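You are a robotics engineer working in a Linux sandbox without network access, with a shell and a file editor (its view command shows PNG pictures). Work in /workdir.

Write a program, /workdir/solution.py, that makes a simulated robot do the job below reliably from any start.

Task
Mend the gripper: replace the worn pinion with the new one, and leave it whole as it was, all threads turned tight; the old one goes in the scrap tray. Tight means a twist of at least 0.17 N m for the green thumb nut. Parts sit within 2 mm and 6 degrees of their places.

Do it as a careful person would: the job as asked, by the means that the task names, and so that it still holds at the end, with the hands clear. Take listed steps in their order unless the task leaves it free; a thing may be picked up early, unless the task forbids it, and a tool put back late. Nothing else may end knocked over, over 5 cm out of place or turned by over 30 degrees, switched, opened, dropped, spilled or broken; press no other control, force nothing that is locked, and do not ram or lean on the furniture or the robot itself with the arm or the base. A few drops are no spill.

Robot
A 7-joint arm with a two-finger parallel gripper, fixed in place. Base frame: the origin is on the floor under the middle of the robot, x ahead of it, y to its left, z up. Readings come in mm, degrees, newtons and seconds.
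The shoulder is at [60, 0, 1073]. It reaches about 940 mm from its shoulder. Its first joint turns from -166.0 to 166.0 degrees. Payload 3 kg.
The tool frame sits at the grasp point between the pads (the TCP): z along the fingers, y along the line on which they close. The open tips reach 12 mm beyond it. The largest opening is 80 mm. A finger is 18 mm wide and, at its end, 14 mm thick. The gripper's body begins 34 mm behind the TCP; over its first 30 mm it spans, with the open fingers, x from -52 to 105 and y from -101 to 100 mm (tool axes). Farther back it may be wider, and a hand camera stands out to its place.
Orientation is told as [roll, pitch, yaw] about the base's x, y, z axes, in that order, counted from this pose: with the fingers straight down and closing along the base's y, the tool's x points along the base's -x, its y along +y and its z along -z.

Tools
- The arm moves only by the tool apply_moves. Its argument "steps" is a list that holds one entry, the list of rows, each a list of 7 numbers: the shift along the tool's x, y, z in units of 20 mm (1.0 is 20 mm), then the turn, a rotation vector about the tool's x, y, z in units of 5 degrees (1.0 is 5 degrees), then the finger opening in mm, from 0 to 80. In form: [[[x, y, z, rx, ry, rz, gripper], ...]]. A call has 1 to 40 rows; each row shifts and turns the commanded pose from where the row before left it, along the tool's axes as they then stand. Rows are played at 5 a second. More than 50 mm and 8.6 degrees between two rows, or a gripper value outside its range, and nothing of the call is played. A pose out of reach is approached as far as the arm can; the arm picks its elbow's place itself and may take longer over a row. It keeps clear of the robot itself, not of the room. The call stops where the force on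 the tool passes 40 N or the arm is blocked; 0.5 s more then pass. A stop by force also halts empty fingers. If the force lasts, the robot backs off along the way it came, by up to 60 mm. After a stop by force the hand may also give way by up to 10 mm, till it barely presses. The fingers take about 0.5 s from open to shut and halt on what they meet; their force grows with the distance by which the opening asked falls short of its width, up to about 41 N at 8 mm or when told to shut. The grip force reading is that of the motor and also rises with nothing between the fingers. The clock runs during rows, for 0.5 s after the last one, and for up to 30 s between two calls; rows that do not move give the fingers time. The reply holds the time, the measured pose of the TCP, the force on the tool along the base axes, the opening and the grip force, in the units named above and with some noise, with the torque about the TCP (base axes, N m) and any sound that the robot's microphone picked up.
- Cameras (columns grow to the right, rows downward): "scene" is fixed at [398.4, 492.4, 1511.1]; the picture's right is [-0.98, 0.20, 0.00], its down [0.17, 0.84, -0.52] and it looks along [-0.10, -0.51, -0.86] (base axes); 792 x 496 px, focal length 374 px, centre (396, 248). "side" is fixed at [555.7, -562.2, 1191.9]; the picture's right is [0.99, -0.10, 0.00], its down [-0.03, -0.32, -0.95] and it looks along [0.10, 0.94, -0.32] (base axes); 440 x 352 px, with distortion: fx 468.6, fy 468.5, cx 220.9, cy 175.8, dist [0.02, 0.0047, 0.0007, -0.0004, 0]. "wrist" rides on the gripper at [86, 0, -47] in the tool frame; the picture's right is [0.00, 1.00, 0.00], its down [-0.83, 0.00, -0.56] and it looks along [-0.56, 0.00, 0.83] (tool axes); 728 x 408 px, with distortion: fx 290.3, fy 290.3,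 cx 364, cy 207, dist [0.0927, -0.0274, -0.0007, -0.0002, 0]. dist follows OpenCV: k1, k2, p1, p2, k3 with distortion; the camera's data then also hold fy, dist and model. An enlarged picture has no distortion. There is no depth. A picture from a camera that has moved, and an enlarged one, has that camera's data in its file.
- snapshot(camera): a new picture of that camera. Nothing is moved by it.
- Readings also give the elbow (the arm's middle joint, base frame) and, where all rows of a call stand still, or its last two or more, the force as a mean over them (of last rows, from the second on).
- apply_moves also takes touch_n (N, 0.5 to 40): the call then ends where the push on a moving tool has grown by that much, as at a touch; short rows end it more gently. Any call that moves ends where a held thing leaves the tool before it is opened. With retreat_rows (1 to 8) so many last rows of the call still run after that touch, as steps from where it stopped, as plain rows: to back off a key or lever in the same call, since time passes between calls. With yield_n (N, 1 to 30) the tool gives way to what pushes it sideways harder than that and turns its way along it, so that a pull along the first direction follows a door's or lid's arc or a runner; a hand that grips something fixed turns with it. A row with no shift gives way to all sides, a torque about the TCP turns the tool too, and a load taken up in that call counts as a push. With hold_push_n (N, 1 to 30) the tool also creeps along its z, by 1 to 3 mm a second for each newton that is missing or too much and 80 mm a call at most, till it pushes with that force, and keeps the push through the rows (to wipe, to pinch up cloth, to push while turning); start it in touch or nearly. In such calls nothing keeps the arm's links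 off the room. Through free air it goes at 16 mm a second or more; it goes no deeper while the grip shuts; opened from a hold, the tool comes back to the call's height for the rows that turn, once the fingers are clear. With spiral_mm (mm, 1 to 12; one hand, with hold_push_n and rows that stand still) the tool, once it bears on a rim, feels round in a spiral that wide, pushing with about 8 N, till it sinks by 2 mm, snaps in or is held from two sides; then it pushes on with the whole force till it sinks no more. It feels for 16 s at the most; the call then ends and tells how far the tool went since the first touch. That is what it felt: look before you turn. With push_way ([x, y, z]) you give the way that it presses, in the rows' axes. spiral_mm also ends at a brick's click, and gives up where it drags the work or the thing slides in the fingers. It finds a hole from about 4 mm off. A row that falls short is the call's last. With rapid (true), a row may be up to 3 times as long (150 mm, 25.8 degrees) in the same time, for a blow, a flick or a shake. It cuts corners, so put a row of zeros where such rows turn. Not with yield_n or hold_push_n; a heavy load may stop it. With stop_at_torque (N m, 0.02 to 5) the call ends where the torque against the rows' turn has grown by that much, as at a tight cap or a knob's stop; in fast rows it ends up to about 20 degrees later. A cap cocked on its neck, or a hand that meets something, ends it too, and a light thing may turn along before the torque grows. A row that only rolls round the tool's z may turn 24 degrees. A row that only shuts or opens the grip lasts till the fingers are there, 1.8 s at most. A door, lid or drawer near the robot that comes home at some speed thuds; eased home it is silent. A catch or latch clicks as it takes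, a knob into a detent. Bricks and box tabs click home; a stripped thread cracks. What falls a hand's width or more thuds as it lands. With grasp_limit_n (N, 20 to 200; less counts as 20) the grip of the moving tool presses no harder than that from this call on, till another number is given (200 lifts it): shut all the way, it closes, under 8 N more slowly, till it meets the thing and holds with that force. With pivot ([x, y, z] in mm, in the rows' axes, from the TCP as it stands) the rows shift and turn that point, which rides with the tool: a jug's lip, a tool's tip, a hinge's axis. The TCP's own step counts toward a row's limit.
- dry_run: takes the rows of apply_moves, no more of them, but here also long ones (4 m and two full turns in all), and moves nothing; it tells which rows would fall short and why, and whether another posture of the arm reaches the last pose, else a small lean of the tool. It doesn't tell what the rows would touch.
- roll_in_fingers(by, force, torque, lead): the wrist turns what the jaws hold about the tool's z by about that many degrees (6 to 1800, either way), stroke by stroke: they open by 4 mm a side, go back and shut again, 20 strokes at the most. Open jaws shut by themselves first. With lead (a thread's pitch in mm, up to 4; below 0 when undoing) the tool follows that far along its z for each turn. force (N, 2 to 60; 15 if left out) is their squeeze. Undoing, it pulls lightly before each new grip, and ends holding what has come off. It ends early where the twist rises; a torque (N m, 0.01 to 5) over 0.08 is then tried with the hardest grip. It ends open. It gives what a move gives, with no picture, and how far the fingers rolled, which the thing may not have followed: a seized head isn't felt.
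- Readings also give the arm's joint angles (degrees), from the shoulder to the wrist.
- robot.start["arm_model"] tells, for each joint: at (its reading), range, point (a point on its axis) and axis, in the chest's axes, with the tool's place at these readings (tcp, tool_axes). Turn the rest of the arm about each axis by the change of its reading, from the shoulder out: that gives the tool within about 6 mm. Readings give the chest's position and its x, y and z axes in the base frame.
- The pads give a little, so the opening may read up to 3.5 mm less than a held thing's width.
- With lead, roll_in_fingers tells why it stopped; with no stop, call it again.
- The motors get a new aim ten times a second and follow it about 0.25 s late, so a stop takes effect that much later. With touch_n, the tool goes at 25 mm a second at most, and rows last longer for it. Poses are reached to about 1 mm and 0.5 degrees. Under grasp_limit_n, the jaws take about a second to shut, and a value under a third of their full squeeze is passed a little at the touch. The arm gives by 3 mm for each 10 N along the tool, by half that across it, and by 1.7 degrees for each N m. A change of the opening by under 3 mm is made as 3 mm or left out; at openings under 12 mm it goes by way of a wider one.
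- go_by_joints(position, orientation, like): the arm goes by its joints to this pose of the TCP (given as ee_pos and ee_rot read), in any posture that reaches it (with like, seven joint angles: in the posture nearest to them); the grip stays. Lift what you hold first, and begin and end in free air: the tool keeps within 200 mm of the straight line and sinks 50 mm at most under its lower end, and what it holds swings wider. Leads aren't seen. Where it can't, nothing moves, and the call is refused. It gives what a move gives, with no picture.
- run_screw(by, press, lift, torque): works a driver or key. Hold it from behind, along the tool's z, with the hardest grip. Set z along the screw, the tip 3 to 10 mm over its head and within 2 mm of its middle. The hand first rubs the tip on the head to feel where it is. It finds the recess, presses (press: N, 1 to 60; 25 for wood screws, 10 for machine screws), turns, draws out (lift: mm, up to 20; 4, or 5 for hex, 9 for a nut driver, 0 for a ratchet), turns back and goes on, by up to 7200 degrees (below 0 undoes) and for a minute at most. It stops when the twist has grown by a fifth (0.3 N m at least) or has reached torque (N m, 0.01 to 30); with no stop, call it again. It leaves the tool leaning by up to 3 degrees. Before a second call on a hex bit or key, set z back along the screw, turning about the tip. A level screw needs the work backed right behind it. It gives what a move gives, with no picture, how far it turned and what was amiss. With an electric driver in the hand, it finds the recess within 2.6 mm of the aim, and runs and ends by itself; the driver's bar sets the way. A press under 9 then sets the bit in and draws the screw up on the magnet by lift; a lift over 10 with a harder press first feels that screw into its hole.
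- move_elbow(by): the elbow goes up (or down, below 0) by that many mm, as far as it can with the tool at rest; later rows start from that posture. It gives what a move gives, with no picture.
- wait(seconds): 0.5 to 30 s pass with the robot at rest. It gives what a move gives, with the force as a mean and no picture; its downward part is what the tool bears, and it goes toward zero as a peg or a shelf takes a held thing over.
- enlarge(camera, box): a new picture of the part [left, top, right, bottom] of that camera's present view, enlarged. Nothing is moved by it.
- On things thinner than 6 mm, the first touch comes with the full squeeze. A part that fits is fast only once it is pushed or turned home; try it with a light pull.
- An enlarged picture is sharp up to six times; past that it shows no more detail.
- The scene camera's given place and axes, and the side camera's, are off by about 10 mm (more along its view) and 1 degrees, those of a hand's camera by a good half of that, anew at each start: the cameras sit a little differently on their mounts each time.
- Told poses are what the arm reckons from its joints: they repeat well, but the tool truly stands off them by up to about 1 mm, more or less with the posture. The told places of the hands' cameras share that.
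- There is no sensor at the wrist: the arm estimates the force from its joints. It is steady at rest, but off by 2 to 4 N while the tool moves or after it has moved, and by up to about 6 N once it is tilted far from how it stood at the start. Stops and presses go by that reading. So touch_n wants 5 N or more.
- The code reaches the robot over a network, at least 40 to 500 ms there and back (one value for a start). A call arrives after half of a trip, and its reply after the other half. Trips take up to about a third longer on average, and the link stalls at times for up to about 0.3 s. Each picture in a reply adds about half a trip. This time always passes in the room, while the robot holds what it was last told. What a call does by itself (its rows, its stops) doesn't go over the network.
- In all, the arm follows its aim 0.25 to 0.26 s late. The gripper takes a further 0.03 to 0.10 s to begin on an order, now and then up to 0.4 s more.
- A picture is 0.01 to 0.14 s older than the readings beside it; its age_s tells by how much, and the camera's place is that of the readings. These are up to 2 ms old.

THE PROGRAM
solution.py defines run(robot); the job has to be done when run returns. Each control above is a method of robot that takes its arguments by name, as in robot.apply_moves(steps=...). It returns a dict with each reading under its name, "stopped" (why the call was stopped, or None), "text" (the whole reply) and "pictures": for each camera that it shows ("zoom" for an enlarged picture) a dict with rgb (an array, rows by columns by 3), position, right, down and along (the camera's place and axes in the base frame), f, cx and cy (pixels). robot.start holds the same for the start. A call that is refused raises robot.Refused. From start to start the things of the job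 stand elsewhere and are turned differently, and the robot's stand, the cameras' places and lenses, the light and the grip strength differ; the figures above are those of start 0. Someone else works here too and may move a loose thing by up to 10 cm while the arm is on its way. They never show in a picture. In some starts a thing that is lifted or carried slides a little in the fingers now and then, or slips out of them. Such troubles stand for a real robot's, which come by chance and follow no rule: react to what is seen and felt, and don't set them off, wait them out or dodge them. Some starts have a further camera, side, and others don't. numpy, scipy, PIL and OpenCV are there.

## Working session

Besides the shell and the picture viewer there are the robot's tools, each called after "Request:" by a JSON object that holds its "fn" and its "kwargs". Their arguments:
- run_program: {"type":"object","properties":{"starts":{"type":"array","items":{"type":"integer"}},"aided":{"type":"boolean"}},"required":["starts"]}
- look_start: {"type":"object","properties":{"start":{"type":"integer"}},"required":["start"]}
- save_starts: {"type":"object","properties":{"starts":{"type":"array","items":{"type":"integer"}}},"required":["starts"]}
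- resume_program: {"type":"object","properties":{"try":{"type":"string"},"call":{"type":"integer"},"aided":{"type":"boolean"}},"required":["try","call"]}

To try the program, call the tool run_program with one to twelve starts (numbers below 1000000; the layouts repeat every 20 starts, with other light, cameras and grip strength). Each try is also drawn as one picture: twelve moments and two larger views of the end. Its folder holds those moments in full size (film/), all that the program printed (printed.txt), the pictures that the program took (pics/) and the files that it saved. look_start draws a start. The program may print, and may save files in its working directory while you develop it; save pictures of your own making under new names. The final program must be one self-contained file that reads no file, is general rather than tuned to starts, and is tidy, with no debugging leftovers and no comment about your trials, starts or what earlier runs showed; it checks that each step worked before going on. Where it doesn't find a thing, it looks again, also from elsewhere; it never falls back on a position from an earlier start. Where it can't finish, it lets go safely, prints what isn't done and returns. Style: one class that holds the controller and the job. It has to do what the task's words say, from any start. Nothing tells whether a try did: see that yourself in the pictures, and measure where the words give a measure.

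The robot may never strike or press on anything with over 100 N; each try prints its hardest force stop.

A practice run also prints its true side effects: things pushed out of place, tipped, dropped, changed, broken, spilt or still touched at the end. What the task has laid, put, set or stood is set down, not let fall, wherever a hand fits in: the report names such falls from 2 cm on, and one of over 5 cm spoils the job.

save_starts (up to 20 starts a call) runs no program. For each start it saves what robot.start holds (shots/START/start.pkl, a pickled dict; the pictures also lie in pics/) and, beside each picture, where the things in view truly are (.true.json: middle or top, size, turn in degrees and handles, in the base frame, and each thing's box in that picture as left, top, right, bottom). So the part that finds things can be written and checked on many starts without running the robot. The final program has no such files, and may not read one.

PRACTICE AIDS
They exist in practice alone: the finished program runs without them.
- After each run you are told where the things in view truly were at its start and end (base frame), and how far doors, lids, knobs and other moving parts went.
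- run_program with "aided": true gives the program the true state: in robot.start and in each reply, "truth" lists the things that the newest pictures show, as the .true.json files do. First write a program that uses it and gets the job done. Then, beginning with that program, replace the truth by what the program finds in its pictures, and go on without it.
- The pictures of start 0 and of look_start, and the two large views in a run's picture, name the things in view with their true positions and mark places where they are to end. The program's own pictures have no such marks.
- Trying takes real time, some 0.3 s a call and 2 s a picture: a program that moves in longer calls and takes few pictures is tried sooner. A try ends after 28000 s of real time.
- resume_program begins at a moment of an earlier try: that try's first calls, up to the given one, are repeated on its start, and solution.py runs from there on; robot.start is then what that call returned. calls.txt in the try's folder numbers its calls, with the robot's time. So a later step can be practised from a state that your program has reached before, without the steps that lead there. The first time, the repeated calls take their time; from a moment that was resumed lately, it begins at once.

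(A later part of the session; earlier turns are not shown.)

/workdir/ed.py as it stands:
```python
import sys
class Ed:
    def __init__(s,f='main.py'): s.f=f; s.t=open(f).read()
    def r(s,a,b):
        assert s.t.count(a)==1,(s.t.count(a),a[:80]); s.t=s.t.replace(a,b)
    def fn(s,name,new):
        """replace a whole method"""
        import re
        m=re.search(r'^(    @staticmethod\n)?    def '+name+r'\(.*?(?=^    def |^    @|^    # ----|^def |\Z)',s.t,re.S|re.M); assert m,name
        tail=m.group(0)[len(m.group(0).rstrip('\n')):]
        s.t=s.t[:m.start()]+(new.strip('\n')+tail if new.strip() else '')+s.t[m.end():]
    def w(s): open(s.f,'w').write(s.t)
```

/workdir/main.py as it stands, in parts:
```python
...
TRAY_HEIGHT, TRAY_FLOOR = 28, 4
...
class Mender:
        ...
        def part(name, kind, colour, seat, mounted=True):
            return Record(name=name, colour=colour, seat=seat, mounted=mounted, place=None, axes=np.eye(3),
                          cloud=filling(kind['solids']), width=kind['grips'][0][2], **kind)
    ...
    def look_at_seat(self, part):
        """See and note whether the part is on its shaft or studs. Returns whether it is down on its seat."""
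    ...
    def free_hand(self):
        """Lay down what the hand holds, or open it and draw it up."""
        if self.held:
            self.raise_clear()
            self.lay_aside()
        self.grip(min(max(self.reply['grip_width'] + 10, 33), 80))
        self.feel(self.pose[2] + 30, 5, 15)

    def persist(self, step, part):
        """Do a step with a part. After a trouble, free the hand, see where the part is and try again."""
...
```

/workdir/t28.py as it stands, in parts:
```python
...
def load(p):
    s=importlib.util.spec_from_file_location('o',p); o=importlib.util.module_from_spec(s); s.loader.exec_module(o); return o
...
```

```bash
cd /workdir; for d in runs/047_*; do echo $d; grep -E "EDGE|candidates ->|TROUBLE|survey -> False" $d/log.txt | awk '/EDGE/{printf "\n"} {printf "%s ", $0}' | sed -E "s/ +/ /g; s/candidates -> //g; s/survey -> False/X/g; s/'//g" | cut -c1-230; echo; done; grep -n -B8 -A6 "TROUBLE" runs/047_start4013/log.txt | cut -c1-330
```

```text
runs/047_start4013
 [-54 88 11] 
EDGE near nut -239.8 -34.1 14.9 want 11 [] X [-236 -34 6, 230 -140 6] 
EDGE far nut -238.2 -237.9 14.6 want 15 [] X [-234 -238 6, 230 -140 6] 
EDGE bridge -210.0 121.8 40.5 want 44 [-170 128 20] 
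EDGE collar -244.0 -104.0 13.4 want 9 [] X [-242 -104 4] TROUBLE remove worn pinion the hand met something 
EDGE new pinion -241.9 31.9 26.4 want 15 [] X X [-234 30 11, -8 -366 11, 104 276 11, 124 -124 11] 

runs/047_start5001
 [-120 66 11] 
EDGE near nut -237.4 29.6 14.1 want 14 [] X [-234 34 6] 
EDGE far nut -70.0 332.0 14.2 want 13 [-70 332 6] 
EDGE bridge -212.0 -251.8 39.6 want 39 [-168 -244 20] 
EDGE collar -236.0 -64.0 12.4 want 15 [] X [-230 -60 4] 
EDGE new pinion -240.4 -132.0 26.1 want 13 [] X X [-232 -130 11, -184 -260 11, -6 -368 11, 244 -36 11] 

runs/047_start5002
 [88 -94 11] 
EDGE near nut -244.0 -170.1 14.8 want 9 [] X [-240 -172 6] 
EDGE far nut -237.8 32.7 14.9 want 15 [] X [-234 30 6] 
EDGE bridge -122.1 309.7 39.9 want 37 [-78 292 20] 
EDGE collar -240.0 -230.4 13.5 want 13 [] X [-236 -232 4] 
EDGE new pinion -236.4 239.5 30.7 want 13 [] X X [-232 236 11, -6 -368 11, 202 -208 11, 230 6 11] 

runs/047_start5006
 [-190 154 11] 
EDGE near nut -241.4 70.0 14.4 want 9 [] X [-238 70 6] 
EDGE far nut -237.4 204.0 14.1 want 15 [] X [-234 204 6] 
EDGE bridge -210.0 -123.9 39.6 want 42 [-170 -134 20] 
EDGE collar -244.0 -12.3 13.6 want 9 [] X [-242 -10 4] 
EDGE new pinion -241.7 -232.3 25.6 want 12 [] X X [-234 -230 11, 94 -316 11, -218 -134 11, -8 -368 11] 

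runs/047_start5008
 [-132 182 11] 
EDGE near nut 24.4 329.9 14.1 want 10 [22 326 6] 
EDGE far nut -243.4 235.8 13.7 want 9 [] X [-242 236 6, 332 -186 6] 
EDGE bridge -84.0 297.4 40.1 want 43 [-74 290 20] 
EDGE collar -242.0 91.5 12.7 want 9 [] X [-240 92 4] 
EDGE new pinion -244.3 165.8 26.5 want 9 [] X X [-238 164 11, 84 208 11, -8 -374 11, 220 -170 11] 

runs/047_start5010
 [-78 120 11] 
EDGE near nut -243.5 87.9 15.4 want 10 [] X [-240 88 6] X X TROUBLE remove near nut it was not found [-210 158 6] 
EDGE far nut -239.6 85.9 14.5 want 15 [] X [-236 86 6] 
EDGE bridge -226.0 252.5 39.6 want 33 [-176 252 20] 
EDGE collar -240.0 -234.3 12.7 want 11 [] X [-236 -234 4] 
EDGE new pinion -242.4 -69.8 26.9 want 11 [] X X [-234 -70 11, -6 -368 11, -174 258 11, 26 314 11] 

377-   match inspect v305 at[-244.03 -103.81 9.00] d[-0.13 -0.00 0.00] yaw 57.5 score 0.49 col 0.90 err[0.5 0.1 0.6] tilt0
378-   survey -> True
379-== remove worn pinion
380-#306 671s travel<reach_in [-287.3 -77.7 131.5] [0.1 0.0 -165.9] F[0.3 0.5 0.5] Mz0.0 w50.0 g0 J[-56 19 65 147 -37 30 -154] 
381-#307 674s travel<reach_in [0.2 -1.4 131.8] [-0.1 0.2 135.0] F[-0.3 0.6 0.0] Mz0.15 w26.0 g0 J[1 46 38 95 -34 51 -83] 
382-#308 677s feel<reach_in [-0.3 -0.8 90.0] [-0.1 0.2 135.0] F[1.0 1.3 1.5] Mz0.21 w26.0 g0 J[2 50 35 94 -37 48 -82] 
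383-#309 679s feel<reach_in [0.1 -0.9 84.1] [-0.1 0.2 135.0] F[0.9 -0.1 1.9] Mz-0.05 w26.0 g0 J[3 50 35 94 -37 48 -82] 
384-#310 680s grip<take [-0.0 -1.1 85.7] [-0.2 0.2 135.0] F[0.1 -0.5 2.5] Mz-0.03 w21.1 g6 J[3 50 35 94 -37 47 -82] stops so far: 1, the hardest at 40 N stopped in row 1: the force on the tool passed its limit at 40 N (the readings are from after the stop); the commanded pose is now the measured one
385:TROUBLE remove worn pinion the hand met something
386-== free_hand 
387-#311 681s grip<free_hand [0.1 -1.0 85.5] [0.0 0.4 135.0] F[-0.1 1.2 0.3] Mz-0.01 w32.9 g0 J[3 50 35 94 -37 48 -82] stops so far: 1, the hardest at 40 N
388-#312 683s feel<free_hand [-0.0 -0.9 115.7] [0.0 0.4 134.9] F[0.1 0.0 -1.3] Mz0.08 w32.9 g0 J[2 47 36 95 -35 50 -82] stops so far: 1, the hardest at 40 N
389-== look_at_seat worn pinion
390-#313 684s travel<look_at_seat [0.1 -1.4 149.7] [0.0 0.4 135.0] F[0.6 1.0 0.4] Mz0.12 w32.9 g0 J[0 44 38 95 -33 53 -84] stops so far: 1, the hardest at 40 N
391-#314 688s travel<look_at_seat [0.2 0.1 158.4] [0.2 -0.1 44.7] F[-0.6 0.1 -0.1] Mz0.09 w49.8 g0 J[13 38 22 96 -18 49 -2] stops so far: 1, the hardest at 40 N
```

```bash
cd /workdir; cp main.py old/main_v13.py; cp main.py solution.py; python -m pyflakes solution.py; grep -n "self.table\b" solution.py
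```

```text
162:        self.table, self.free, self.blocked, self.tray = np.zeros((4, CELLS, CELLS), bool)
667:        self.free, self.table = free & top, top
710:        behind = self.depth(self.table) > 12 if part.colour == 'black' else self.depth(~self.table) < 25
721:        votes *= (1 - cv2.filter2D(np.float32(self.blocked | ~self.table), -1, ring / ring.sum())) ** 2
python3.13: No module named pyflakes
```

Request:
{"fn": "run_program", "kwargs": {"starts": [4022,4023,4024,4025,4026,4027,4028,4029,4030,4031,4032,4033], "aided": false}}

```text
start 4022: the program ran to its end; ended at 916 s after 427 calls; force stops 0; side effects: none; picture: runs/048_start4022/film.png
truly, at the start (base frame, mm): gripper jaw middle [563.0, -251.0, 811.0], turned -90.0 degrees; gripper jaw middle [547.0, -229.0, 811.0], turned 90.0 degrees; pinion middle [647.0, -331.0, 731.0], turned -71.0 degrees; gripper bridge middle [555.0, -240.0, 810.0], turned -90.0 degrees; green thumb nut middle [507.0, -240.0, 822.0], turned -90.0 degrees; green thumb nut middle [603.0, -240.0, 822.0], turned -90.0 degrees; worn pinion middle [555.0, -240.0, 789.0], turned -90.0 degrees; scrap top [435.0, -198.0, 724.0], turned 36.0 degrees; scrap tray middle [435.0, -198.0, 734.0], turned 36.0 degrees
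truly, at the end (base frame, mm): gripper jaw middle [563.0, -251.0, 811.0], turned -90.0 degrees; gripper jaw middle [547.0, -229.0, 811.0], turned 90.0 degrees; pinion middle [555.0, -240.0, 789.0], turned -91.0 degrees; gripper bridge middle [555.0, -241.0, 810.0], turned -90.0 degrees; green thumb nut middle [507.0, -240.0, 822.0], turned -14.0 degrees; green thumb nut middle [603.0, -240.0, 822.0], turned -103.0 degrees; worn pinion middle [433.0, -200.0, 735.0], turned -77.0 degrees; scrap top [435.0, -198.0, 724.0], turned 36.0 degrees; scrap tray middle [435.0, -198.0, 734.0], turned 36.0 degrees; gripper leaflet middle [875.0, -261.0, 853.0], turned -98.0 degrees
Trouble with the collar: it slipped out of the fingers.
The gripper is mended.

start 4023: the program ran to its end; ended at 793 s after 360 calls; force stops 0; side effects: none; picture: runs/048_start4023/film.png
truly, at the start (base frame, mm): gripper jaw middle [575.0, 362.0, 811.0], turned -45.0 degrees; gripper jaw middle [549.0, 366.0, 811.0], turned 135.0 degrees; pinion middle [514.0, 511.0, 731.0], turned 136.0 degrees; brass collar middle [562.0, 364.0, 804.0], turned -45.0 degrees; gripper bridge middle [562.0, 364.0, 810.0], turned -45.0 degrees; green thumb nut middle [528.0, 330.0, 822.0], turned -45.0 degrees; green thumb nut middle [596.0, 398.0, 822.0], turned -45.0 degrees; worn pinion middle [562.0, 364.0, 789.0], turned -45.0 degrees; scrap top [493.0, 251.0, 724.0], turned 3.0 degrees; scrap tray middle [493.0, 251.0, 734.0], turned 3.0 degrees; gripper leaflet middle [648.0, 599.0, 853.0], turned -45.0 degrees
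truly, at the end (base frame, mm): gripper jaw middle [575.0, 362.0, 811.0], turned -45.0 degrees; gripper jaw middle [549.0, 366.0, 811.0], turned 135.0 degrees; pinion middle [562.0, 364.0, 789.0], turned -148.0 degrees; brass collar middle [562.0, 364.0, 804.0], turned -38.0 degrees; gripper bridge middle [563.0, 364.0, 810.0], turned -45.0 degrees; green thumb nut middle [528.0, 330.0, 822.0], turned -15.0 degrees; green thumb nut middle [596.0, 398.0, 822.0], turned 163.0 degrees; worn pinion middle [494.0, 251.0, 735.0], turned -84.0 degrees; scrap top [493.0, 251.0, 724.0], turned 3.0 degrees; gripper leaflet middle [648.0, 599.0, 853.0], turned -45.0 degrees; scrap tray middle [493.0, 251.0, 734.0], turned 3.0 degrees
The gripper is mended.

start 4024: the program ran to its end; ended at 874 s after 381 calls; force stops 0; side effects: none; picture: runs/048_start4024/film.png
truly, at the start (base frame, mm): gripper jaw middle [646.0, 220.0, 811.0], turned -45.0 degrees; gripper jaw middle [620.0, 225.0, 811.0], turned 135.0 degrees; pinion middle [746.0, 169.0, 731.0], turned 63.0 degrees; gripper bridge middle [633.0, 223.0, 810.0], turned -45.0 degrees; green thumb nut middle [599.0, 189.0, 822.0], turned -45.0 degrees; green thumb nut middle [667.0, 257.0, 822.0], turned -45.0 degrees; worn pinion middle [633.0, 223.0, 789.0], turned -45.0 degrees; scrap top [803.0, 81.0, 724.0], turned -45.0 degrees; USB cable connector middle [699.0, -195.0, 723.0], turned -135.0 degrees; USB cable connector middle [775.0, -187.0, 723.0], turned 45.0 degrees; USB cable middle [778.0, -198.0, 722.0]; scrap tray middle [803.0, 81.0, 734.0], turned -45.0 degrees
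truly, at the end (base frame, mm): gripper jaw middle [646.0, 220.0, 811.0], turned -45.0 degrees; gripper jaw middle [620.0, 225.0, 811.0], turned 135.0 degrees; pinion middle [633.0, 223.0, 789.0], turned 84.0 degrees; gripper bridge middle [632.0, 223.0, 810.0], turned -45.0 degrees; green thumb nut middle [599.0, 189.0, 822.0], turned -19.0 degrees; green thumb nut middle [667.0, 257.0, 822.0], turned -28.0 degrees; worn pinion middle [807.0, 79.0, 735.0], turned -38.0 degrees; scrap top [803.0, 81.0, 724.0], turned -45.0 degrees; scrap tray middle [803.0, 81.0, 734.0], turned -45.0 degrees; gripper leaflet middle [923.0, 399.0, 853.0], turned -26.0 degrees
Trouble with the collar: it slipped out of the fingers.
The gripper is mended.

start 4025: the program ran to its end; ended at 874 s after 367 calls; force stops 0; side effects: none; picture: runs/048_start4025/film.png
truly, at the start (base frame, mm): gripper jaw middle [611.0, 397.0, 811.0], turned -45.0 degrees; gripper jaw middle [584.0, 402.0, 811.0], turned 135.0 degrees; pinion middle [610.0, 190.0, 731.0], turned 158.0 degrees; gripper bridge middle [597.0, 400.0, 810.0], turned -45.0 degrees; green thumb nut middle [563.0, 366.0, 822.0], turned -45.0 degrees; green thumb nut middle [631.0, 434.0, 822.0], turned -45.0 degrees; worn pinion middle [597.0, 400.0, 789.0], turned -45.0 degrees; scrap top [767.0, 258.0, 724.0], turned -45.0 degrees
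truly, at the end (base frame, mm): gripper jaw middle [611.0, 397.0, 811.0], turned -45.0 degrees; gripper jaw middle [584.0, 402.0, 811.0], turned 135.0 degrees; pinion middle [598.0, 400.0, 789.0], turned -123.0 degrees; gripper bridge middle [597.0, 399.0, 810.0], turned -45.0 degrees; green thumb nut middle [563.0, 366.0, 822.0], turned -20.0 degrees; green thumb nut middle [631.0, 434.0, 822.0], turned -19.0 degrees; worn pinion middle [772.0, 256.0, 735.0], turned 17.0 degrees; scrap top [767.0, 258.0, 724.0], turned -45.0 degrees; gripper leaflet middle [700.0, 566.0, 853.0], turned -40.0 degrees; scrap tray middle [767.0, 258.0, 734.0], turned -45.0 degrees
The gripper is mended.

start 4026: the program ran to its end; ended at 1397 s after 438 calls; force stops 0; side effects: gr bridge on the floor; picture: runs/048_start4026/film.png
truly, at the start (base frame, mm): gripper jaw middle [575.0, 433.0, 811.0], turned -45.0 degrees; gripper jaw middle [549.0, 437.0, 811.0], turned 135.0 degrees; pinion middle [316.0, 413.0, 731.0], turned 52.0 degrees; brass collar middle [562.0, 435.0, 804.0], turned -45.0 degrees; gripper bridge middle [562.0, 435.0, 810.0], turned -45.0 degrees; green thumb nut middle [528.0, 401.0, 822.0], turned -45.0 degrees; green thumb nut middle [596.0, 469.0, 822.0], turned -45.0 degrees; worn pinion middle [562.0, 435.0, 789.0], turned -45.0 degrees; scrap top [666.0, 356.0, 724.0], turned 136.0 degrees
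truly, at the end (base frame, mm): gripper jaw middle [575.0, 433.0, 811.0], turned -45.0 degrees; gripper jaw middle [550.0, 436.0, 811.0], turned 135.0 degrees; pinion middle [562.0, 435.0, 789.0], turned 136.0 degrees; brass collar middle [562.0, 435.0, 804.0], turned -53.0 degrees; gripper bridge middle [-259.0, 444.0, 16.0], turned -115.0 degrees; green thumb nut middle [517.0, 316.0, 726.0], turned -126.0 degrees; green thumb nut middle [494.0, 566.0, 726.0], turned 114.0 degrees; worn pinion middle [676.0, 344.0, 735.0], turned -169.0 degrees; scrap top [666.0, 356.0, 724.0], turned 136.0 degrees; gripper leaflet middle [776.0, 481.0, 853.0], turned -45.0 degrees; scrap tray middle [666.0, 356.0, 734.0], turned 136.0 degrees
Trouble with the bridge: it slipped out of the fingers.
Trouble with the bridge: it was not found.
Trouble with the bridge: it was not found.
Trouble with the bridge: it was not found.
Stopped: the troubles with the bridge did not end. Not done: fit the bridge, fit the near nut, fit the far nut, check the jaws.

start 4027: the program ran to its end; ended at 843 s after 356 calls; force stops 0; side effects: none; picture: runs/048_start4027/film.png
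truly, at the start (base frame, mm): gripper jaw middle [540.0, 327.0, 811.0], turned -45.0 degrees; gripper jaw middle [514.0, 331.0, 811.0], turned 135.0 degrees; pinion middle [254.0, 351.0, 731.0], turned -21.0 degrees; brass collar middle [527.0, 329.0, 804.0], turned -45.0 degrees; gripper bridge middle [527.0, 329.0, 810.0], turned -45.0 degrees; green thumb nut middle [493.0, 295.0, 822.0], turned -45.0 degrees; green thumb nut middle [561.0, 363.0, 822.0], turned -45.0 degrees; worn pinion middle [527.0, 329.0, 789.0], turned -45.0 degrees; scrap top [400.0, 257.0, 724.0], turned -97.0 degrees; scrap tray middle [400.0, 257.0, 734.0], turned -97.0 degrees
truly, at the end (base frame, mm): gripper jaw middle [540.0, 327.0, 811.0], turned -45.0 degrees; gripper jaw middle [514.0, 331.0, 811.0], turned 135.0 degrees; pinion middle [527.0, 329.0, 789.0], turned 83.0 degrees; brass collar middle [527.0, 329.0, 804.0], turned 70.0 degrees; gripper bridge middle [527.0, 329.0, 810.0], turned -45.0 degrees; green thumb nut middle [493.0, 295.0, 822.0], turned -1.0 degrees; green thumb nut middle [561.0, 363.0, 822.0], turned -12.0 degrees; worn pinion middle [399.0, 258.0, 735.0], turned -15.0 degrees; scrap top [400.0, 257.0, 724.0], turned -97.0 degrees; scrap tray middle [400.0, 257.0, 734.0], turned -97.0 degrees; gripper leaflet middle [792.0, 459.0, 853.0], turned -42.0 degrees
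The gripper is mended.

start 4028: the program ran to its end; ended at 942 s after 403 calls; force stops 0; side effects: none; picture: runs/048_start4028/film.png
truly, at the start (base frame, mm): gripper jaw middle [611.0, 256.0, 811.0], turned -45.0 degrees; gripper jaw middle [584.0, 260.0, 811.0], turned 135.0 degrees; pinion middle [379.0, 297.0, 731.0], turned 8.0 degrees; gripper bridge middle [598.0, 258.0, 810.0], turned -45.0 degrees; green thumb nut middle [564.0, 224.0, 822.0], turned -45.0 degrees; green thumb nut middle [631.0, 292.0, 822.0], turned -45.0 degrees; worn pinion middle [598.0, 258.0, 789.0], turned -45.0 degrees; scrap top [521.0, 178.0, 727.0], turned -162.0 degrees; USB cable connector middle [664.0, -160.0, 723.0], turned -135.0 degrees
truly, at the end (base frame, mm): gripper jaw middle [611.0, 256.0, 811.0], turned -45.0 degrees; gripper jaw middle [584.0, 260.0, 811.0], turned 135.0 degrees; pinion middle [598.0, 258.0, 789.0], turned 108.0 degrees; gripper bridge middle [598.0, 257.0, 810.0], turned -45.0 degrees; green thumb nut middle [564.0, 224.0, 822.0], turned 15.0 degrees; green thumb nut middle [631.0, 292.0, 822.0], turned 43.0 degrees; worn pinion middle [508.0, 174.0, 738.0], turned -104.0 degrees; scrap top [521.0, 178.0, 727.0], turned -162.0 degrees; gripper leaflet middle [730.0, 460.0, 853.0], turned -25.0 degrees; scrap tray middle [521.0, 177.0, 737.0], turned -162.0 degrees
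The gripper is mended.

start 4029: the program ran to its end; ended at 827 s after 360 calls; force stops 1, the hardest at 40 N; side effects: none; picture: runs/048_start4029/film.png
truly, at the start (base frame, mm): gripper jaw middle [575.0, 291.0, 811.0], turned -45.0 degrees; gripper jaw middle [549.0, 296.0, 811.0], turned 135.0 degrees; pinion middle [520.0, 459.0, 731.0], turned 164.0 degrees; brass collar middle [562.0, 294.0, 804.0], turned -45.0 degrees; gripper bridge middle [562.0, 294.0, 810.0], turned -45.0 degrees; green thumb nut middle [528.0, 260.0, 822.0], turned -45.0 degrees; green thumb nut middle [596.0, 328.0, 822.0], turned -45.0 degrees; worn pinion middle [562.0, 294.0, 789.0], turned -45.0 degrees; scrap top [732.0, 152.0, 724.0], turned -45.0 degrees
truly, at the end (base frame, mm): gripper jaw middle [575.0, 291.0, 811.0], turned -45.0 degrees; gripper jaw middle [549.0, 296.0, 811.0], turned 135.0 degrees; pinion middle [562.0, 294.0, 789.0], turned -97.0 degrees; gripper bridge middle [562.0, 293.0, 810.0], turned -45.0 degrees; green thumb nut middle [528.0, 260.0, 822.0], turned -8.0 degrees; green thumb nut middle [596.0, 328.0, 822.0], turned 140.0 degrees; worn pinion middle [736.0, 151.0, 735.0], turned -110.0 degrees; scrap top [732.0, 152.0, 724.0], turned -45.0 degrees; gripper leaflet middle [699.0, 537.0, 853.0], turned -31.0 degrees; scrap tray middle [732.0, 152.0, 734.0], turned -45.0 degrees
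Trouble with the near nut: the hand met something.
The gripper is mended.

start 4030: the program ran to its end; ended at 748 s after 356 calls; force stops 1, the hardest at 40 N; side effects: none; picture: runs/048_start4030/film.png
truly, at the start (base frame, mm): gripper jaw middle [681.0, 327.0, 811.0], turned -45.0 degrees; gripper jaw middle [655.0, 331.0, 811.0], turned 135.0 degrees; pinion middle [523.0, 354.0, 731.0], turned 58.0 degrees; brass collar middle [668.0, 329.0, 804.0], turned -45.0 degrees; gripper bridge middle [668.0, 329.0, 810.0], turned -45.0 degrees; green thumb nut middle [634.0, 295.0, 822.0], turned -45.0 degrees; green thumb nut middle [702.0, 363.0, 822.0], turned -45.0 degrees; worn pinion middle [668.0, 329.0, 789.0], turned -45.0 degrees; scrap top [653.0, 211.0, 724.0], turned -52.0 degrees
truly, at the end (base frame, mm): gripper jaw middle [681.0, 327.0, 811.0], turned -45.0 degrees; gripper jaw middle [655.0, 331.0, 811.0], turned 135.0 degrees; pinion middle [668.0, 329.0, 789.0], turned -173.0 degrees; brass collar middle [668.0, 329.0, 804.0], turned 8.0 degrees; gripper bridge middle [669.0, 328.0, 810.0], turned -45.0 degrees; green thumb nut middle [634.0, 295.0, 822.0], turned 8.0 degrees; green thumb nut middle [702.0, 363.0, 822.0], turned 54.0 degrees; worn pinion middle [656.0, 212.0, 735.0], turned -122.0 degrees; scrap top [653.0, 211.0, 724.0], turned -52.0 degrees; scrap tray middle [653.0, 211.0, 734.0], turned -52.0 degrees; gripper leaflet middle [879.0, 493.0, 853.0], turned -28.0 degrees
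The gripper is mended.

start 4031: the program ran to its end; ended at 1007 s after 480 calls; force stops 0; side effects: none; picture: runs/048_start4031/film.png
truly, at the start (base frame, mm): gripper jaw middle [613.0, -251.0, 811.0], turned -90.0 degrees; gripper jaw middle [597.0, -229.0, 811.0], turned 90.0 degrees; pinion middle [592.0, -364.0, 731.0], turned -17.0 degrees; brass collar middle [605.0, -240.0, 804.0], turned -90.0 degrees; gripper bridge middle [605.0, -240.0, 810.0], turned -90.0 degrees; green thumb nut middle [557.0, -240.0, 822.0], turned -90.0 degrees; green thumb nut middle [653.0, -240.0, 822.0], turned -90.0 degrees; worn pinion middle [605.0, -240.0, 789.0], turned -90.0 degrees; scrap top [625.0, -460.0, 724.0], turned -90.0 degrees
truly, at the end (base frame, mm): gripper jaw middle [613.0, -251.0, 811.0], turned -90.0 degrees; gripper jaw middle [597.0, -229.0, 811.0], turned 90.0 degrees; pinion middle [605.0, -240.0, 789.0], turned 38.0 degrees; brass collar middle [605.0, -240.0, 804.0], turned -26.0 degrees; gripper bridge middle [605.0, -241.0, 810.0], turned -90.0 degrees; green thumb nut middle [557.0, -240.0, 822.0], turned -54.0 degrees; green thumb nut middle [653.0, -240.0, 822.0], turned -112.0 degrees; worn pinion middle [627.0, -465.0, 735.0], turned -154.0 degrees; scrap top [625.0, -460.0, 724.0], turned -90.0 degrees; gripper leaflet middle [874.0, -164.0, 853.0], turned -89.0 degrees; scrap tray middle [625.0, -460.0, 734.0], turned -90.0 degrees
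Trouble with the far nut: it slipped out of the fingers.
Trouble with the far nut: it slipped out of the fingers.
Trouble with the far nut: it slipped out of the fingers.
The gripper is mended.

start 4032: the program ran to its end; ended at 936 s after 421 calls; force stops 0; side effects: none; picture: runs/048_start4032/film.png
truly, at the start (base frame, mm): gripper jaw middle [611.0, 397.0, 811.0], turned -45.0 degrees; gripper jaw middle [584.0, 402.0, 811.0], turned 135.0 degrees; pinion middle [482.0, 447.0, 731.0], turned -83.0 degrees; gripper bridge middle [598.0, 400.0, 810.0], turned -45.0 degrees; green thumb nut middle [564.0, 366.0, 822.0], turned -45.0 degrees; green thumb nut middle [631.0, 433.0, 822.0], turned -45.0 degrees; worn pinion middle [598.0, 400.0, 789.0], turned -45.0 degrees; scrap top [539.0, 313.0, 724.0], turned -38.0 degrees; USB cable connector middle [664.0, -18.0, 723.0], turned -135.0 degrees
truly, at the end (base frame, mm): gripper jaw middle [611.0, 397.0, 811.0], turned -45.0 degrees; gripper jaw middle [584.0, 402.0, 811.0], turned 135.0 degrees; pinion middle [598.0, 399.0, 789.0], turned 32.0 degrees; gripper bridge middle [598.0, 400.0, 810.0], turned -45.0 degrees; green thumb nut middle [564.0, 366.0, 822.0], turned 85.0 degrees; green thumb nut middle [631.0, 433.0, 822.0], turned 175.0 degrees; worn pinion middle [551.0, 299.0, 735.0], turned -93.0 degrees; scrap top [539.0, 313.0, 724.0], turned -38.0 degrees; scrap tray middle [539.0, 313.0, 734.0], turned -38.0 degrees; gripper leaflet middle [873.0, 514.0, 853.0], turned -31.0 degrees
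Trouble with the near nut: it slipped out of the fingers.
The gripper is mended.

start 4033: the program ran to its end; ended at 804 s after 367 calls; force stops 0; side effects: none; picture: runs/048_start4033/film.png
truly, at the start (base frame, mm): gripper jaw middle [646.0, 362.0, 811.0], turned -45.0 degrees; gripper jaw middle [620.0, 367.0, 811.0], turned 135.0 degrees; pinion middle [536.0, 390.0, 731.0], turned -163.0 degrees; brass collar middle [633.0, 364.0, 804.0], turned -45.0 degrees; gripper bridge middle [633.0, 364.0, 810.0], turned -45.0 degrees; green thumb nut middle [599.0, 330.0, 822.0], turned -45.0 degrees; green thumb nut middle [667.0, 398.0, 822.0], turned -45.0 degrees; worn pinion middle [633.0, 364.0, 789.0], turned -45.0 degrees; scrap top [803.0, 223.0, 724.0], turned -45.0 degrees
truly, at the end (base frame, mm): gripper jaw middle [646.0, 362.0, 811.0], turned -45.0 degrees; gripper jaw middle [620.0, 367.0, 811.0], turned 135.0 degrees; pinion middle [633.0, 364.0, 789.0], turned -44.0 degrees; brass collar middle [633.0, 364.0, 804.0], turned -24.0 degrees; gripper bridge middle [633.0, 365.0, 810.0], turned -46.0 degrees; green thumb nut middle [599.0, 330.0, 822.0], turned -25.0 degrees; green thumb nut middle [667.0, 398.0, 822.0], turned -18.0 degrees; worn pinion middle [808.0, 221.0, 735.0], turned -108.0 degrees; scrap top [803.0, 223.0, 724.0], turned -45.0 degrees; gripper leaflet middle [721.0, 566.0, 853.0], turned -42.0 degrees; scrap tray middle [803.0, 223.0, 734.0], turned -45.0 degrees
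The gripper is mended.
```

```bash
cd /workdir; python3 - <<'E'
import cv2,glob,numpy as np,json
d='runs/048_start4026/pics/'
fs=sorted(glob.glob(d+'*.png'))
print(' '.join(f[-13:-4].strip('/s') for f in fs[18:75]))
E
awk '{print $1":"$2 substr($4,1,1)}' runs/048_start4026/calls.txt | sed -n 235,300p | tr '\n' ' '
```

```text
090_zoom 138_zoom 154_zoom 171_zoom 185_zoom 195_zoom 197_zoom 200_zoom 205_zoom 210_zoom 218_zoom 220_zoom 223_zoom 228_zoom 233_zoom 240_zoom 242_zoom 247_zoom 254_zoom 256_zoom 258_wrist 261_wrist 263_wrist 265_zoom 267_zoom 269_zoom 271_zoom 273_zoom 276_wrist 278_wrist 280_wrist 282_wrist 284_wrist 286_zoom 289_zoom 291_zoom 293_zoom 296_zoom 298_zoom 301_zoom 303_zoom 305_zoom 307_zoom 310_zoom 312_zoom 314_zoom 316_zoom 318_zoom 322_zoom 324_zoom 326_zoom 328_zoom 330_zoom 336_zoom 338_zoom 340_wrist 342_wrist
235:596.4s 236:599.1a 237:599.5s 238:601.8a 239:602.2s 240:605.7a 241:606.1s 242:613.6a 243:614.0e 244:616.4a 245:618.0a 246:618.4e 247:620.6a 248:621.0e 249:623.3a 250:623.7e 251:626.0a 252:626.4e 253:658.6a 254:659.0e 255:661.5a 256:661.9e 257:664.2a 258:664.6e 259:667.2a 260:667.6e 261:669.9a 262:670.3e 263:703.2a 264:703.7e 265:707.8a 266:708.2e 267:712.5a 268:712.9e 269:717.1a 270:717.5e 271:721.8a 272:722.2e 273:753.8a 274:758.6a 275:759.0e 276:762.3a 277:762.7e 278:766.1a 279:766.5e 280:770.0a 281:770.4e 282:774.8a 283:775.2e 284:806.8a 285:809.1a 286:814.9a 287:816.3a 288:816.7e 289:819.3a 290:819.8e 291:822.9a 292:823.3s 293:826.0a 294:826.4s 295:829.1a 296:829.5s 297:834.1a 298:834.5e 299:837.9a 300:838.4e 
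```

```bash
cd /workdir; python3 - <<'E'
import cv2,glob,numpy as np,json
d='runs/048_start4026/pics/'
names=('154_zoom','242_zoom','247_zoom','261_wrist')
o=np.array([562,435,720]); c=s=2**-.5; R=np.array([[c,-s,0],[s,c,0],[0,0,1]])
for f in ('154_zoom','240_zoom','242_zoom','247_zoom','254_zoom'):
    j=json.load(open(d+f+'.json')); print(f,np.round((np.array(j['position'])-o)@R),np.round(np.array(j['along'])@R,2))
ims=[cv2.resize(cv2.imread(d+f+'.png'),(640,360)) for f in names]
cv2.imwrite('v.png',np.vstack([np.hstack(ims[i:i+2]) for i in (0,2)]))
E
awk '{print $1":"$2 substr($4,1,1)}' runs/048_start4026/calls.txt | sed -n 205,226p | tr '\n' ' '
```

```text
154_zoom [-73. 102. 118.] [ 0.03  0.56 -0.83]
240_zoom [-84.   0. 202.] [ 0.56  0.   -0.83]
242_zoom [-72. 141. 230.] [ 0.07  0.56 -0.83]
247_zoom [-72. 103.  88.] [ 0.04  0.56 -0.83]
254_zoom [-85.   0. 230.] [ 0.56  0.   -0.83]
205:506.6a 206:507.0e 207:508.6a 208:510.7a 209:512.7a 210:514.0a 211:516.3a 212:520.0a 213:520.4e 214:523.4a 215:523.9e 216:527.4a 217:527.8s 218:530.6a 219:531.0s 220:533.7a 221:534.1s 222:539.2a 223:539.6e 224:543.0a 225:543.5e 226:546.9a 
```

View /workdir/v.png

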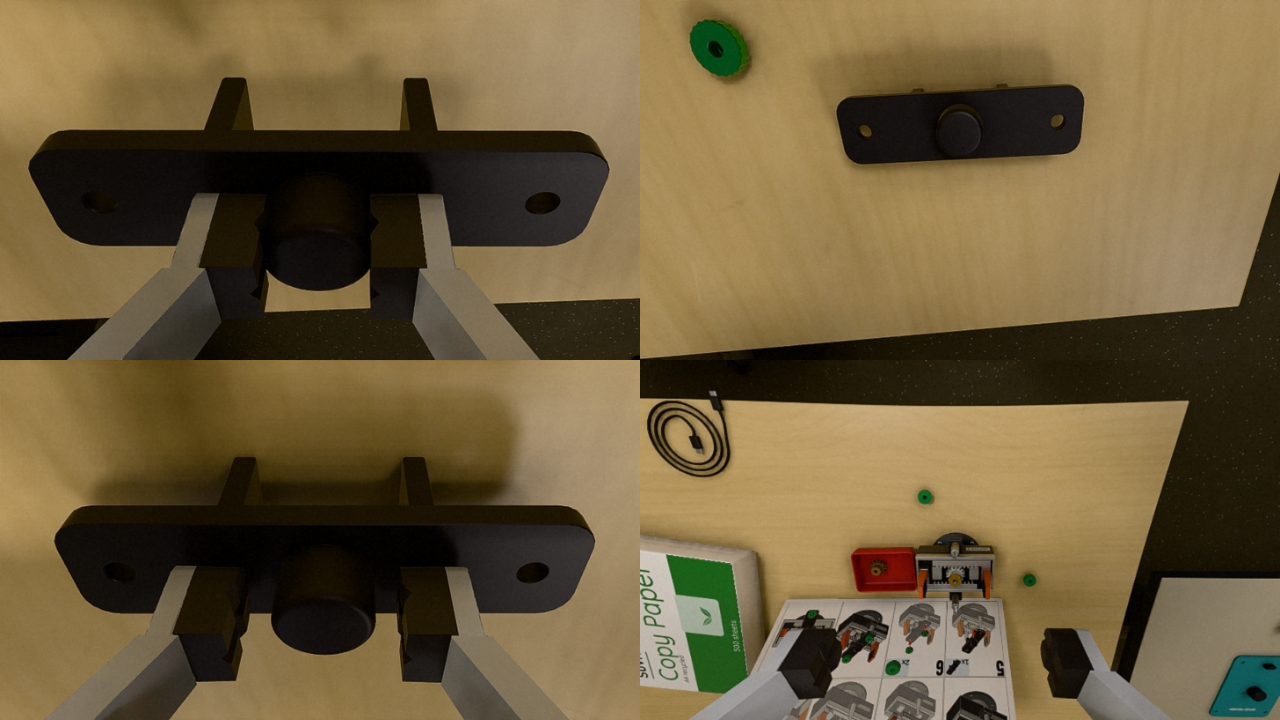

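```bash
cd /workdir; cat > solution.py <<'E'
import numpy as np
def run(robot):
    s=robot.start
    print(s['text'][:900])
    print([(t['name'],np.round(t['centre']).tolist(),t.get('tilt')) for t in s.get('truth',[]) if 'centre' in t and 'bridge' in t['name']])
E
for s in 4029 4030 4031; do echo; echo $s; python3 - <<E
L=[l.split() for l in open('runs/048_start$s/calls.txt')]
t=[float(l[1]) for l in L]
o=[f"{l[0]}:{t[i]-t[i-1]:.1f}{l[3][0] if l[3][0]!='a' else ''}" for i,l in enumerate(L) if i]
print(' '.join(o[228:] if $s!=4031 else o[280:400]))
E
done
```

```text
4029
230:2.7 231:1.3 232:0.3e 233:3.7 234:1.3 235:1.8 236:1.8 237:0.2e 238:1.4 239:1.8 240:4.6 241:0.2e 242:1.5 243:1.3 244:1.9 245:8.2 246:1.2 247:1.1 248:3.6 249:6.0 250:1.2 251:1.1 252:3.8 253:6.0 254:1.6 255:1.2 256:3.5 257:6.7 258:1.9 259:1.2 260:3.5 261:6.0 262:2.1 263:1.1 264:3.6 265:6.0 266:2.0 267:1.1 268:3.6 269:5.9 270:1.6 271:1.1 272:3.6 273:5.9 274:1.2 275:1.1 276:3.6 277:6.0 278:1.1 279:1.2 280:3.6 281:0.9 282:1.1 283:4.4 284:0.9 285:1.2 286:2.7 287:1.2 288:1.2 289:3.4 290:2.1 291:1.1 292:1.4 293:2.6 294:0.2e 295:3.1 296:1.4 297:0.2e 298:3.2 299:1.7 300:1.8 301:0.3e 302:1.3 303:1.9 304:5.4 305:0.2e 306:1.4 307:1.4 308:2.0 309:8.2 310:1.1 311:1.2 312:3.5 313:6.0 314:1.1 315:1.2 316:3.6 317:5.9 318:1.2 319:1.1 320:3.6 321:6.7 322:1.9 323:1.1 324:3.7 325:6.7 326:1.9 327:1.2 328:3.5 329:6.8 330:1.9 331:1.1 332:3.5 333:6.0 334:1.1 335:1.2 336:3.5 337:6.0 338:1.2 339:1.1 340:3.6 341:6.0 342:1.1 343:1.2 344:3.6 345:0.9 346:1.2 347:1.3 348:1.2 349:1.2 350:1.3 351:2.2 352:0.9 353:1.4 354:4.8 355:0.2e 356:1.7 357:0.3e 358:1.4 359:2.1 360:1.7

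4030
230:1.6 231:0.1e 232:1.2 233:1.8 234:5.3 235:0.1e 236:1.1 237:1.2 238:1.8 239:5.1 240:8.0 241:1.0 242:0.9 243:3.4 244:6.6 245:1.7 246:1.0 247:3.4 248:5.8 249:0.9 250:1.0 251:3.4 252:5.8 253:0.9 254:1.0 255:3.6 256:5.8 257:0.9 258:1.0 259:3.4 260:5.8 261:1.0 262:0.9 263:3.4 264:5.8 265:1.0 266:0.9 267:3.4 268:5.8 269:0.8 270:1.0 271:3.5 272:5.8 273:1.0 274:0.9 275:3.5 276:0.8 277:1.0 278:1.7 279:0.8 280:1.0 281:1.1 282:2.0 283:1.0 284:1.2 285:4.2 286:0.1e 287:2.9 288:1.2 289:0.1e 290:2.8 291:1.1 292:1.6 293:1.6 294:0.1e 295:1.1 296:1.9 297:3.1 298:0.1e 299:1.4 300:1.2 301:1.8 302:8.0 303:0.8 304:1.0 305:3.3 306:6.6 307:1.7 308:1.0 309:3.4 310:6.5 311:1.5 312:1.0 313:3.4 314:5.8 315:0.8 316:1.0 317:3.3 318:5.9 319:0.9 320:1.0 321:3.5 322:5.8 323:0.9 324:1.0 325:3.5 326:6.5 327:1.8 328:0.9 329:3.4 330:5.8 331:1.0 332:0.9 333:3.4 334:5.8 335:1.0 336:0.9 337:3.4 338:0.8 339:1.0 340:3.8 341:0.9 342:1.0 343:2.3 344:0.9 345:1.0 346:1.2 347:2.0 348:0.9 349:1.2 350:3.2 351:0.1e 352:1.5 353:0.1e 354:1.1 355:2.0 356:1.6

4031
282:1.0 283:1.2 284:2.0 285:1.0 286:1.1 287:3.8 288:0.1e 289:2.9 290:1.2 291:0.1e 292:2.7 293:1.1 294:1.5 295:1.7 296:0.1e 297:1.2 298:1.8 299:3.1 300:1.1 301:2.0 302:3.5 303:0.2e 304:2.0 305:0.1e 306:2.5 307:0.1s 308:2.3 309:0.1s 310:2.2 311:0.1s 312:5.4 313:1.0 314:0.1e 315:1.8 316:2.8 317:1.0 318:0.1e 319:3.1 320:1.0 321:0.1e 322:2.4 323:1.0 324:0.1e 325:1.5 326:0.1e 327:16.5 328:1.2 329:0.1e 330:11.8 331:1.0 332:2.2 333:1.6 334:1.0 335:1.6 336:2.7 337:1.0 338:2.0 339:1.7 340:0.0e 341:2.0 342:0.1e 343:2.5 344:0.1s 345:2.3 346:0.1s 347:2.5 348:0.1s 349:5.3 350:1.0 351:0.1e 352:2.6 353:0.1e 354:2.3 355:0.1e 356:2.6 357:1.0 358:0.1e 359:2.1 360:4.4 361:1.2 362:0.1e 363:16.8 364:0.1e 365:10.6 366:5.1 367:1.2 368:2.2 369:1.6 370:1.0 371:1.6 372:2.6 373:2.6 374:1.4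 375:1.2 376:3.0 377:1.1 378:2.2 379:1.8 380:0.1e 381:2.9 382:1.6 383:1.6 384:0.1e 385:1.2 386:1.9 387:1.1 388:1.0 389:2.0 390:2.2 391:0.1e 392:1.8 393:0.1e 394:2.6 395:0.1s 396:2.2 397:0.1s 398:2.4 399:0.1s 400:4.7 401:0.1e
```

Request:
{"fn": "resume_program", "kwargs": {"try": "048_start4026", "call": 209, "aided": true}}

```text
start 4026: the program ran to its end; ended at 513 s after 0 calls; force stops 0; side effects: gr bridge on the floor; picture: runs/049_start4026/film.png
truly, at the start (base frame, mm): gripper jaw middle [575.0, 433.0, 811.0], turned -45.0 degrees; gripper jaw middle [549.0, 437.0, 811.0], turned 135.0 degrees; pinion middle [316.0, 413.0, 731.0], turned 52.0 degrees; brass collar middle [562.0, 435.0, 804.0], turned -45.0 degrees; gripper bridge middle [562.0, 435.0, 810.0], turned -45.0 degrees; green thumb nut middle [528.0, 401.0, 822.0], turned -45.0 degrees; green thumb nut middle [596.0, 469.0, 822.0], turned -45.0 degrees; worn pinion middle [562.0, 435.0, 789.0], turned -45.0 degrees; scrap top [666.0, 356.0, 724.0], turned 136.0 degrees
truly, at the end (base frame, mm): gripper jaw middle [575.0, 433.0, 811.0], turned -45.0 degrees; gripper jaw middle [550.0, 436.0, 811.0], turned 135.0 degrees; pinion middle [562.0, 435.0, 789.0], turned 136.0 degrees; brass collar middle [562.0, 435.0, 804.0], turned -53.0 degrees; gripper bridge middle [127.0, 362.0, 407.0], turned 47.0 degrees; green thumb nut middle [517.0, 316.0, 726.0], turned -126.0 degrees; green thumb nut middle [494.0, 566.0, 726.0], turned 114.0 degrees; worn pinion middle [676.0, 344.0, 735.0], turned -169.0 degrees; scrap top [666.0, 356.0, 724.0], turned 136.0 degrees; scrap tray middle [666.0, 356.0, 734.0], turned 136.0 degrees; gripper leaflet middle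 [776.0, 481.0, 853.0], turned -45.0 degrees
t: 512.7
ee_pos: [556.0, 439.2, 897.6]
ee_rot: [0.0, -0.3, 134.6]
contact_force: [-3.1, 1.2, -1.4]
moment: [-0.08, -0.29, 0.02]
grip_width: 0.0
finger_force: 30.4
joint angles: [16.2, 34.9, 28.8, 100.1, -20.7, 50.3, -80.6]
elbow: [280.1, 105.0, 1290.8]
joints allow a turn about the tool's z of: [240.0, -140.0]
chest position: [-0.1, 0.0, 1073.0]
chest axes: [[1.0, -0.0002, 0.0], [0.0002, 1.0, 0.0], [0.0, 0.0, 1.0]]
heard: thud
stopped in row 5: the held thing left the tool; the commanded pose is now the measured one
[('gripper bridge', [192.0, 407.0, 714.0], 50)]
```

```bash
cd /workdir; for s in 4029 4030; do echo; echo $s; python3 - <<E
L=[l.split() for l in open('runs/048_start$s/calls.txt')]
t=[float(l[1]) for l in L]
o=[f"{l[0]}:{t[i]-t[i-1]:.1f}{l[3][0] if l[3][0]!='a' else ''}" for i,l in enumerate(L) if i]
print(' '.join(o[34:132]))
E
done; grep -h "passed its limit" runs/0[34]*/log.txt | awk '{print $3}' | sort | uniq -c; ls runs/0[34]*/log.txt | wc -l
```

```text
4029
36:1.2 37:1.7 38:1.6 39:6.0 40:1.1 41:3.6 42:1.0 43:1.2 44:2.1 45:3.9 46:0.3e 47:4.1 48:1.5 49:1.6 50:5.9 51:1.6 52:3.5 53:6.0 54:1.3 55:3.7 56:6.2 57:1.3 58:3.5 59:6.0 60:1.3 61:3.7 62:5.9 63:0.9 64:2.0 65:1.3 66:3.6 67:5.9 68:1.0 69:1.8 70:1.4 71:3.6 72:5.9 73:1.0 74:2.7 75:2.0 76:4.4 77:1.5 78:0.2e 79:2.0 80:2.3 81:1.2 82:2.4 83:1.6 84:4.6 85:1.1 86:1.8 87:1.5 88:6.0 89:1.3 90:3.7 91:6.0 92:1.1 93:3.6 94:5.9 95:1.4 96:3.5 97:6.1 98:1.3 99:3.6 100:5.9 101:1.4 102:3.6 103:5.9 104:1.4 105:3.6 106:6.0 107:0.9 108:2.1 109:1.3 110:3.7 111:6.0 112:0.9 113:2.7 114:2.0 115:1.5 116:1.6 117:0.2e 118:2.0 119:2.6 120:1.3 121:2.4 122:1.7 123:2.7 124:1.2 125:1.7 126:1.7 127:1.4 128:2.5 129:2.3 130:2.0 131:1.5 132:0.3e 133:2.6

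4030
36:0.9 37:1.6 38:1.4 39:5.8 40:1.6 41:3.3 42:5.8 43:1.6 44:3.4 45:5.8 46:1.6 47:3.5 48:5.8 49:1.5 50:3.4 51:5.8 52:1.6 53:3.4 54:5.8 55:1.6 56:3.7 57:5.8 58:0.7 59:1.9 60:1.2 61:3.3 62:5.8 63:0.8 64:2.6 65:1.7 66:4.8 67:1.4 68:0.0e 69:1.8 70:2.0 71:1.0 72:2.2 73:1.5 74:3.9 75:1.0 76:1.6 77:1.4 78:5.7 79:1.2 80:3.4 81:5.8 82:1.1 83:3.4 84:5.8 85:1.4 86:3.4 87:5.7 88:1.2 89:3.5 90:5.8 91:1.0 92:3.4 93:5.8 94:1.6 95:3.3 96:5.8 97:0.8 98:1.9 99:1.1 100:3.4 101:5.8 102:0.8 103:2.5 104:1.8 105:1.7 106:1.4 107:0.1e 108:1.7 109:2.4 110:0.8 111:2.4 112:1.4 113:2.2 114:1.0 115:1.5 116:1.4 117:1.0 118:2.4 119:1.9 120:2.1 121:1.4 122:0.1e 123:2.1 124:2.4 125:0.9 126:2.4 127:1.3 128:2.0 129:1.0 130:2.0 131:1.3 132:1.0 133:1.8
      1 dropping<feel
      1 grip<take
63
```

```bash
cd /workdir; python3 - <<'E'
from ed import Ed
e=Ed()
e.fn('persist','''    def persist(self, step, part):
        """Do a step with a part. After a trouble, free the hand, see where the part is and try again.

        A slip says little about the next attempt, so it counts for less than other troubles.
        """
        troubles = 0
        while troubles < 4:
            try:
                if troubles:
                    self.free_hand()
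                    if part.mounted or part.place is None:
                        self.look_at_seat(part)
                return step(part)
            except RuntimeError as trouble:
                print(f'Trouble with the {part.name}: {trouble}.')
                troubles += .3 if str(trouble) == SLIPPED else 1
        raise RuntimeError(f'the troubles with the {part.name} did not end')
''')
e.r("raise RuntimeError('it slipped out of the fingers')","raise RuntimeError(SLIPPED)")
e.r("""TRAY_HEIGHT, TRAY_FLOOR = 28, 4
""","""TRAY_HEIGHT, TRAY_FLOOR = 28, 4
SLIPPED = 'it slipped out of the fingers'
""")
e.w()
E
diff old/main_v13.py main.py; cp main.py old/main_v14.py; cp main.py solution.py; python -c "import solution"; awk 'length>120' solution.py
```

```text
36a37
> SLIPPED = 'it slipped out of the fingers'
214c215
<             raise RuntimeError('it slipped out of the fingers')
---
>             raise RuntimeError(SLIPPED)
1263,1264c1264,1269
<         """Do a step with a part. After a trouble, free the hand, see where the part is and try again."""
<         for attempt in range(4):
---
>         """Do a step with a part. After a trouble, free the hand, see where the part is and try again.
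> 
>         A slip says little about the next attempt, so it counts for less than other troubles.
>         """
>         troubles = 0
>         while troubles < 4:
1266c1271
<                 if attempt:
---
>                 if troubles:
1272a1278
>                 troubles += .3 if str(trouble) == SLIPPED else 1
```

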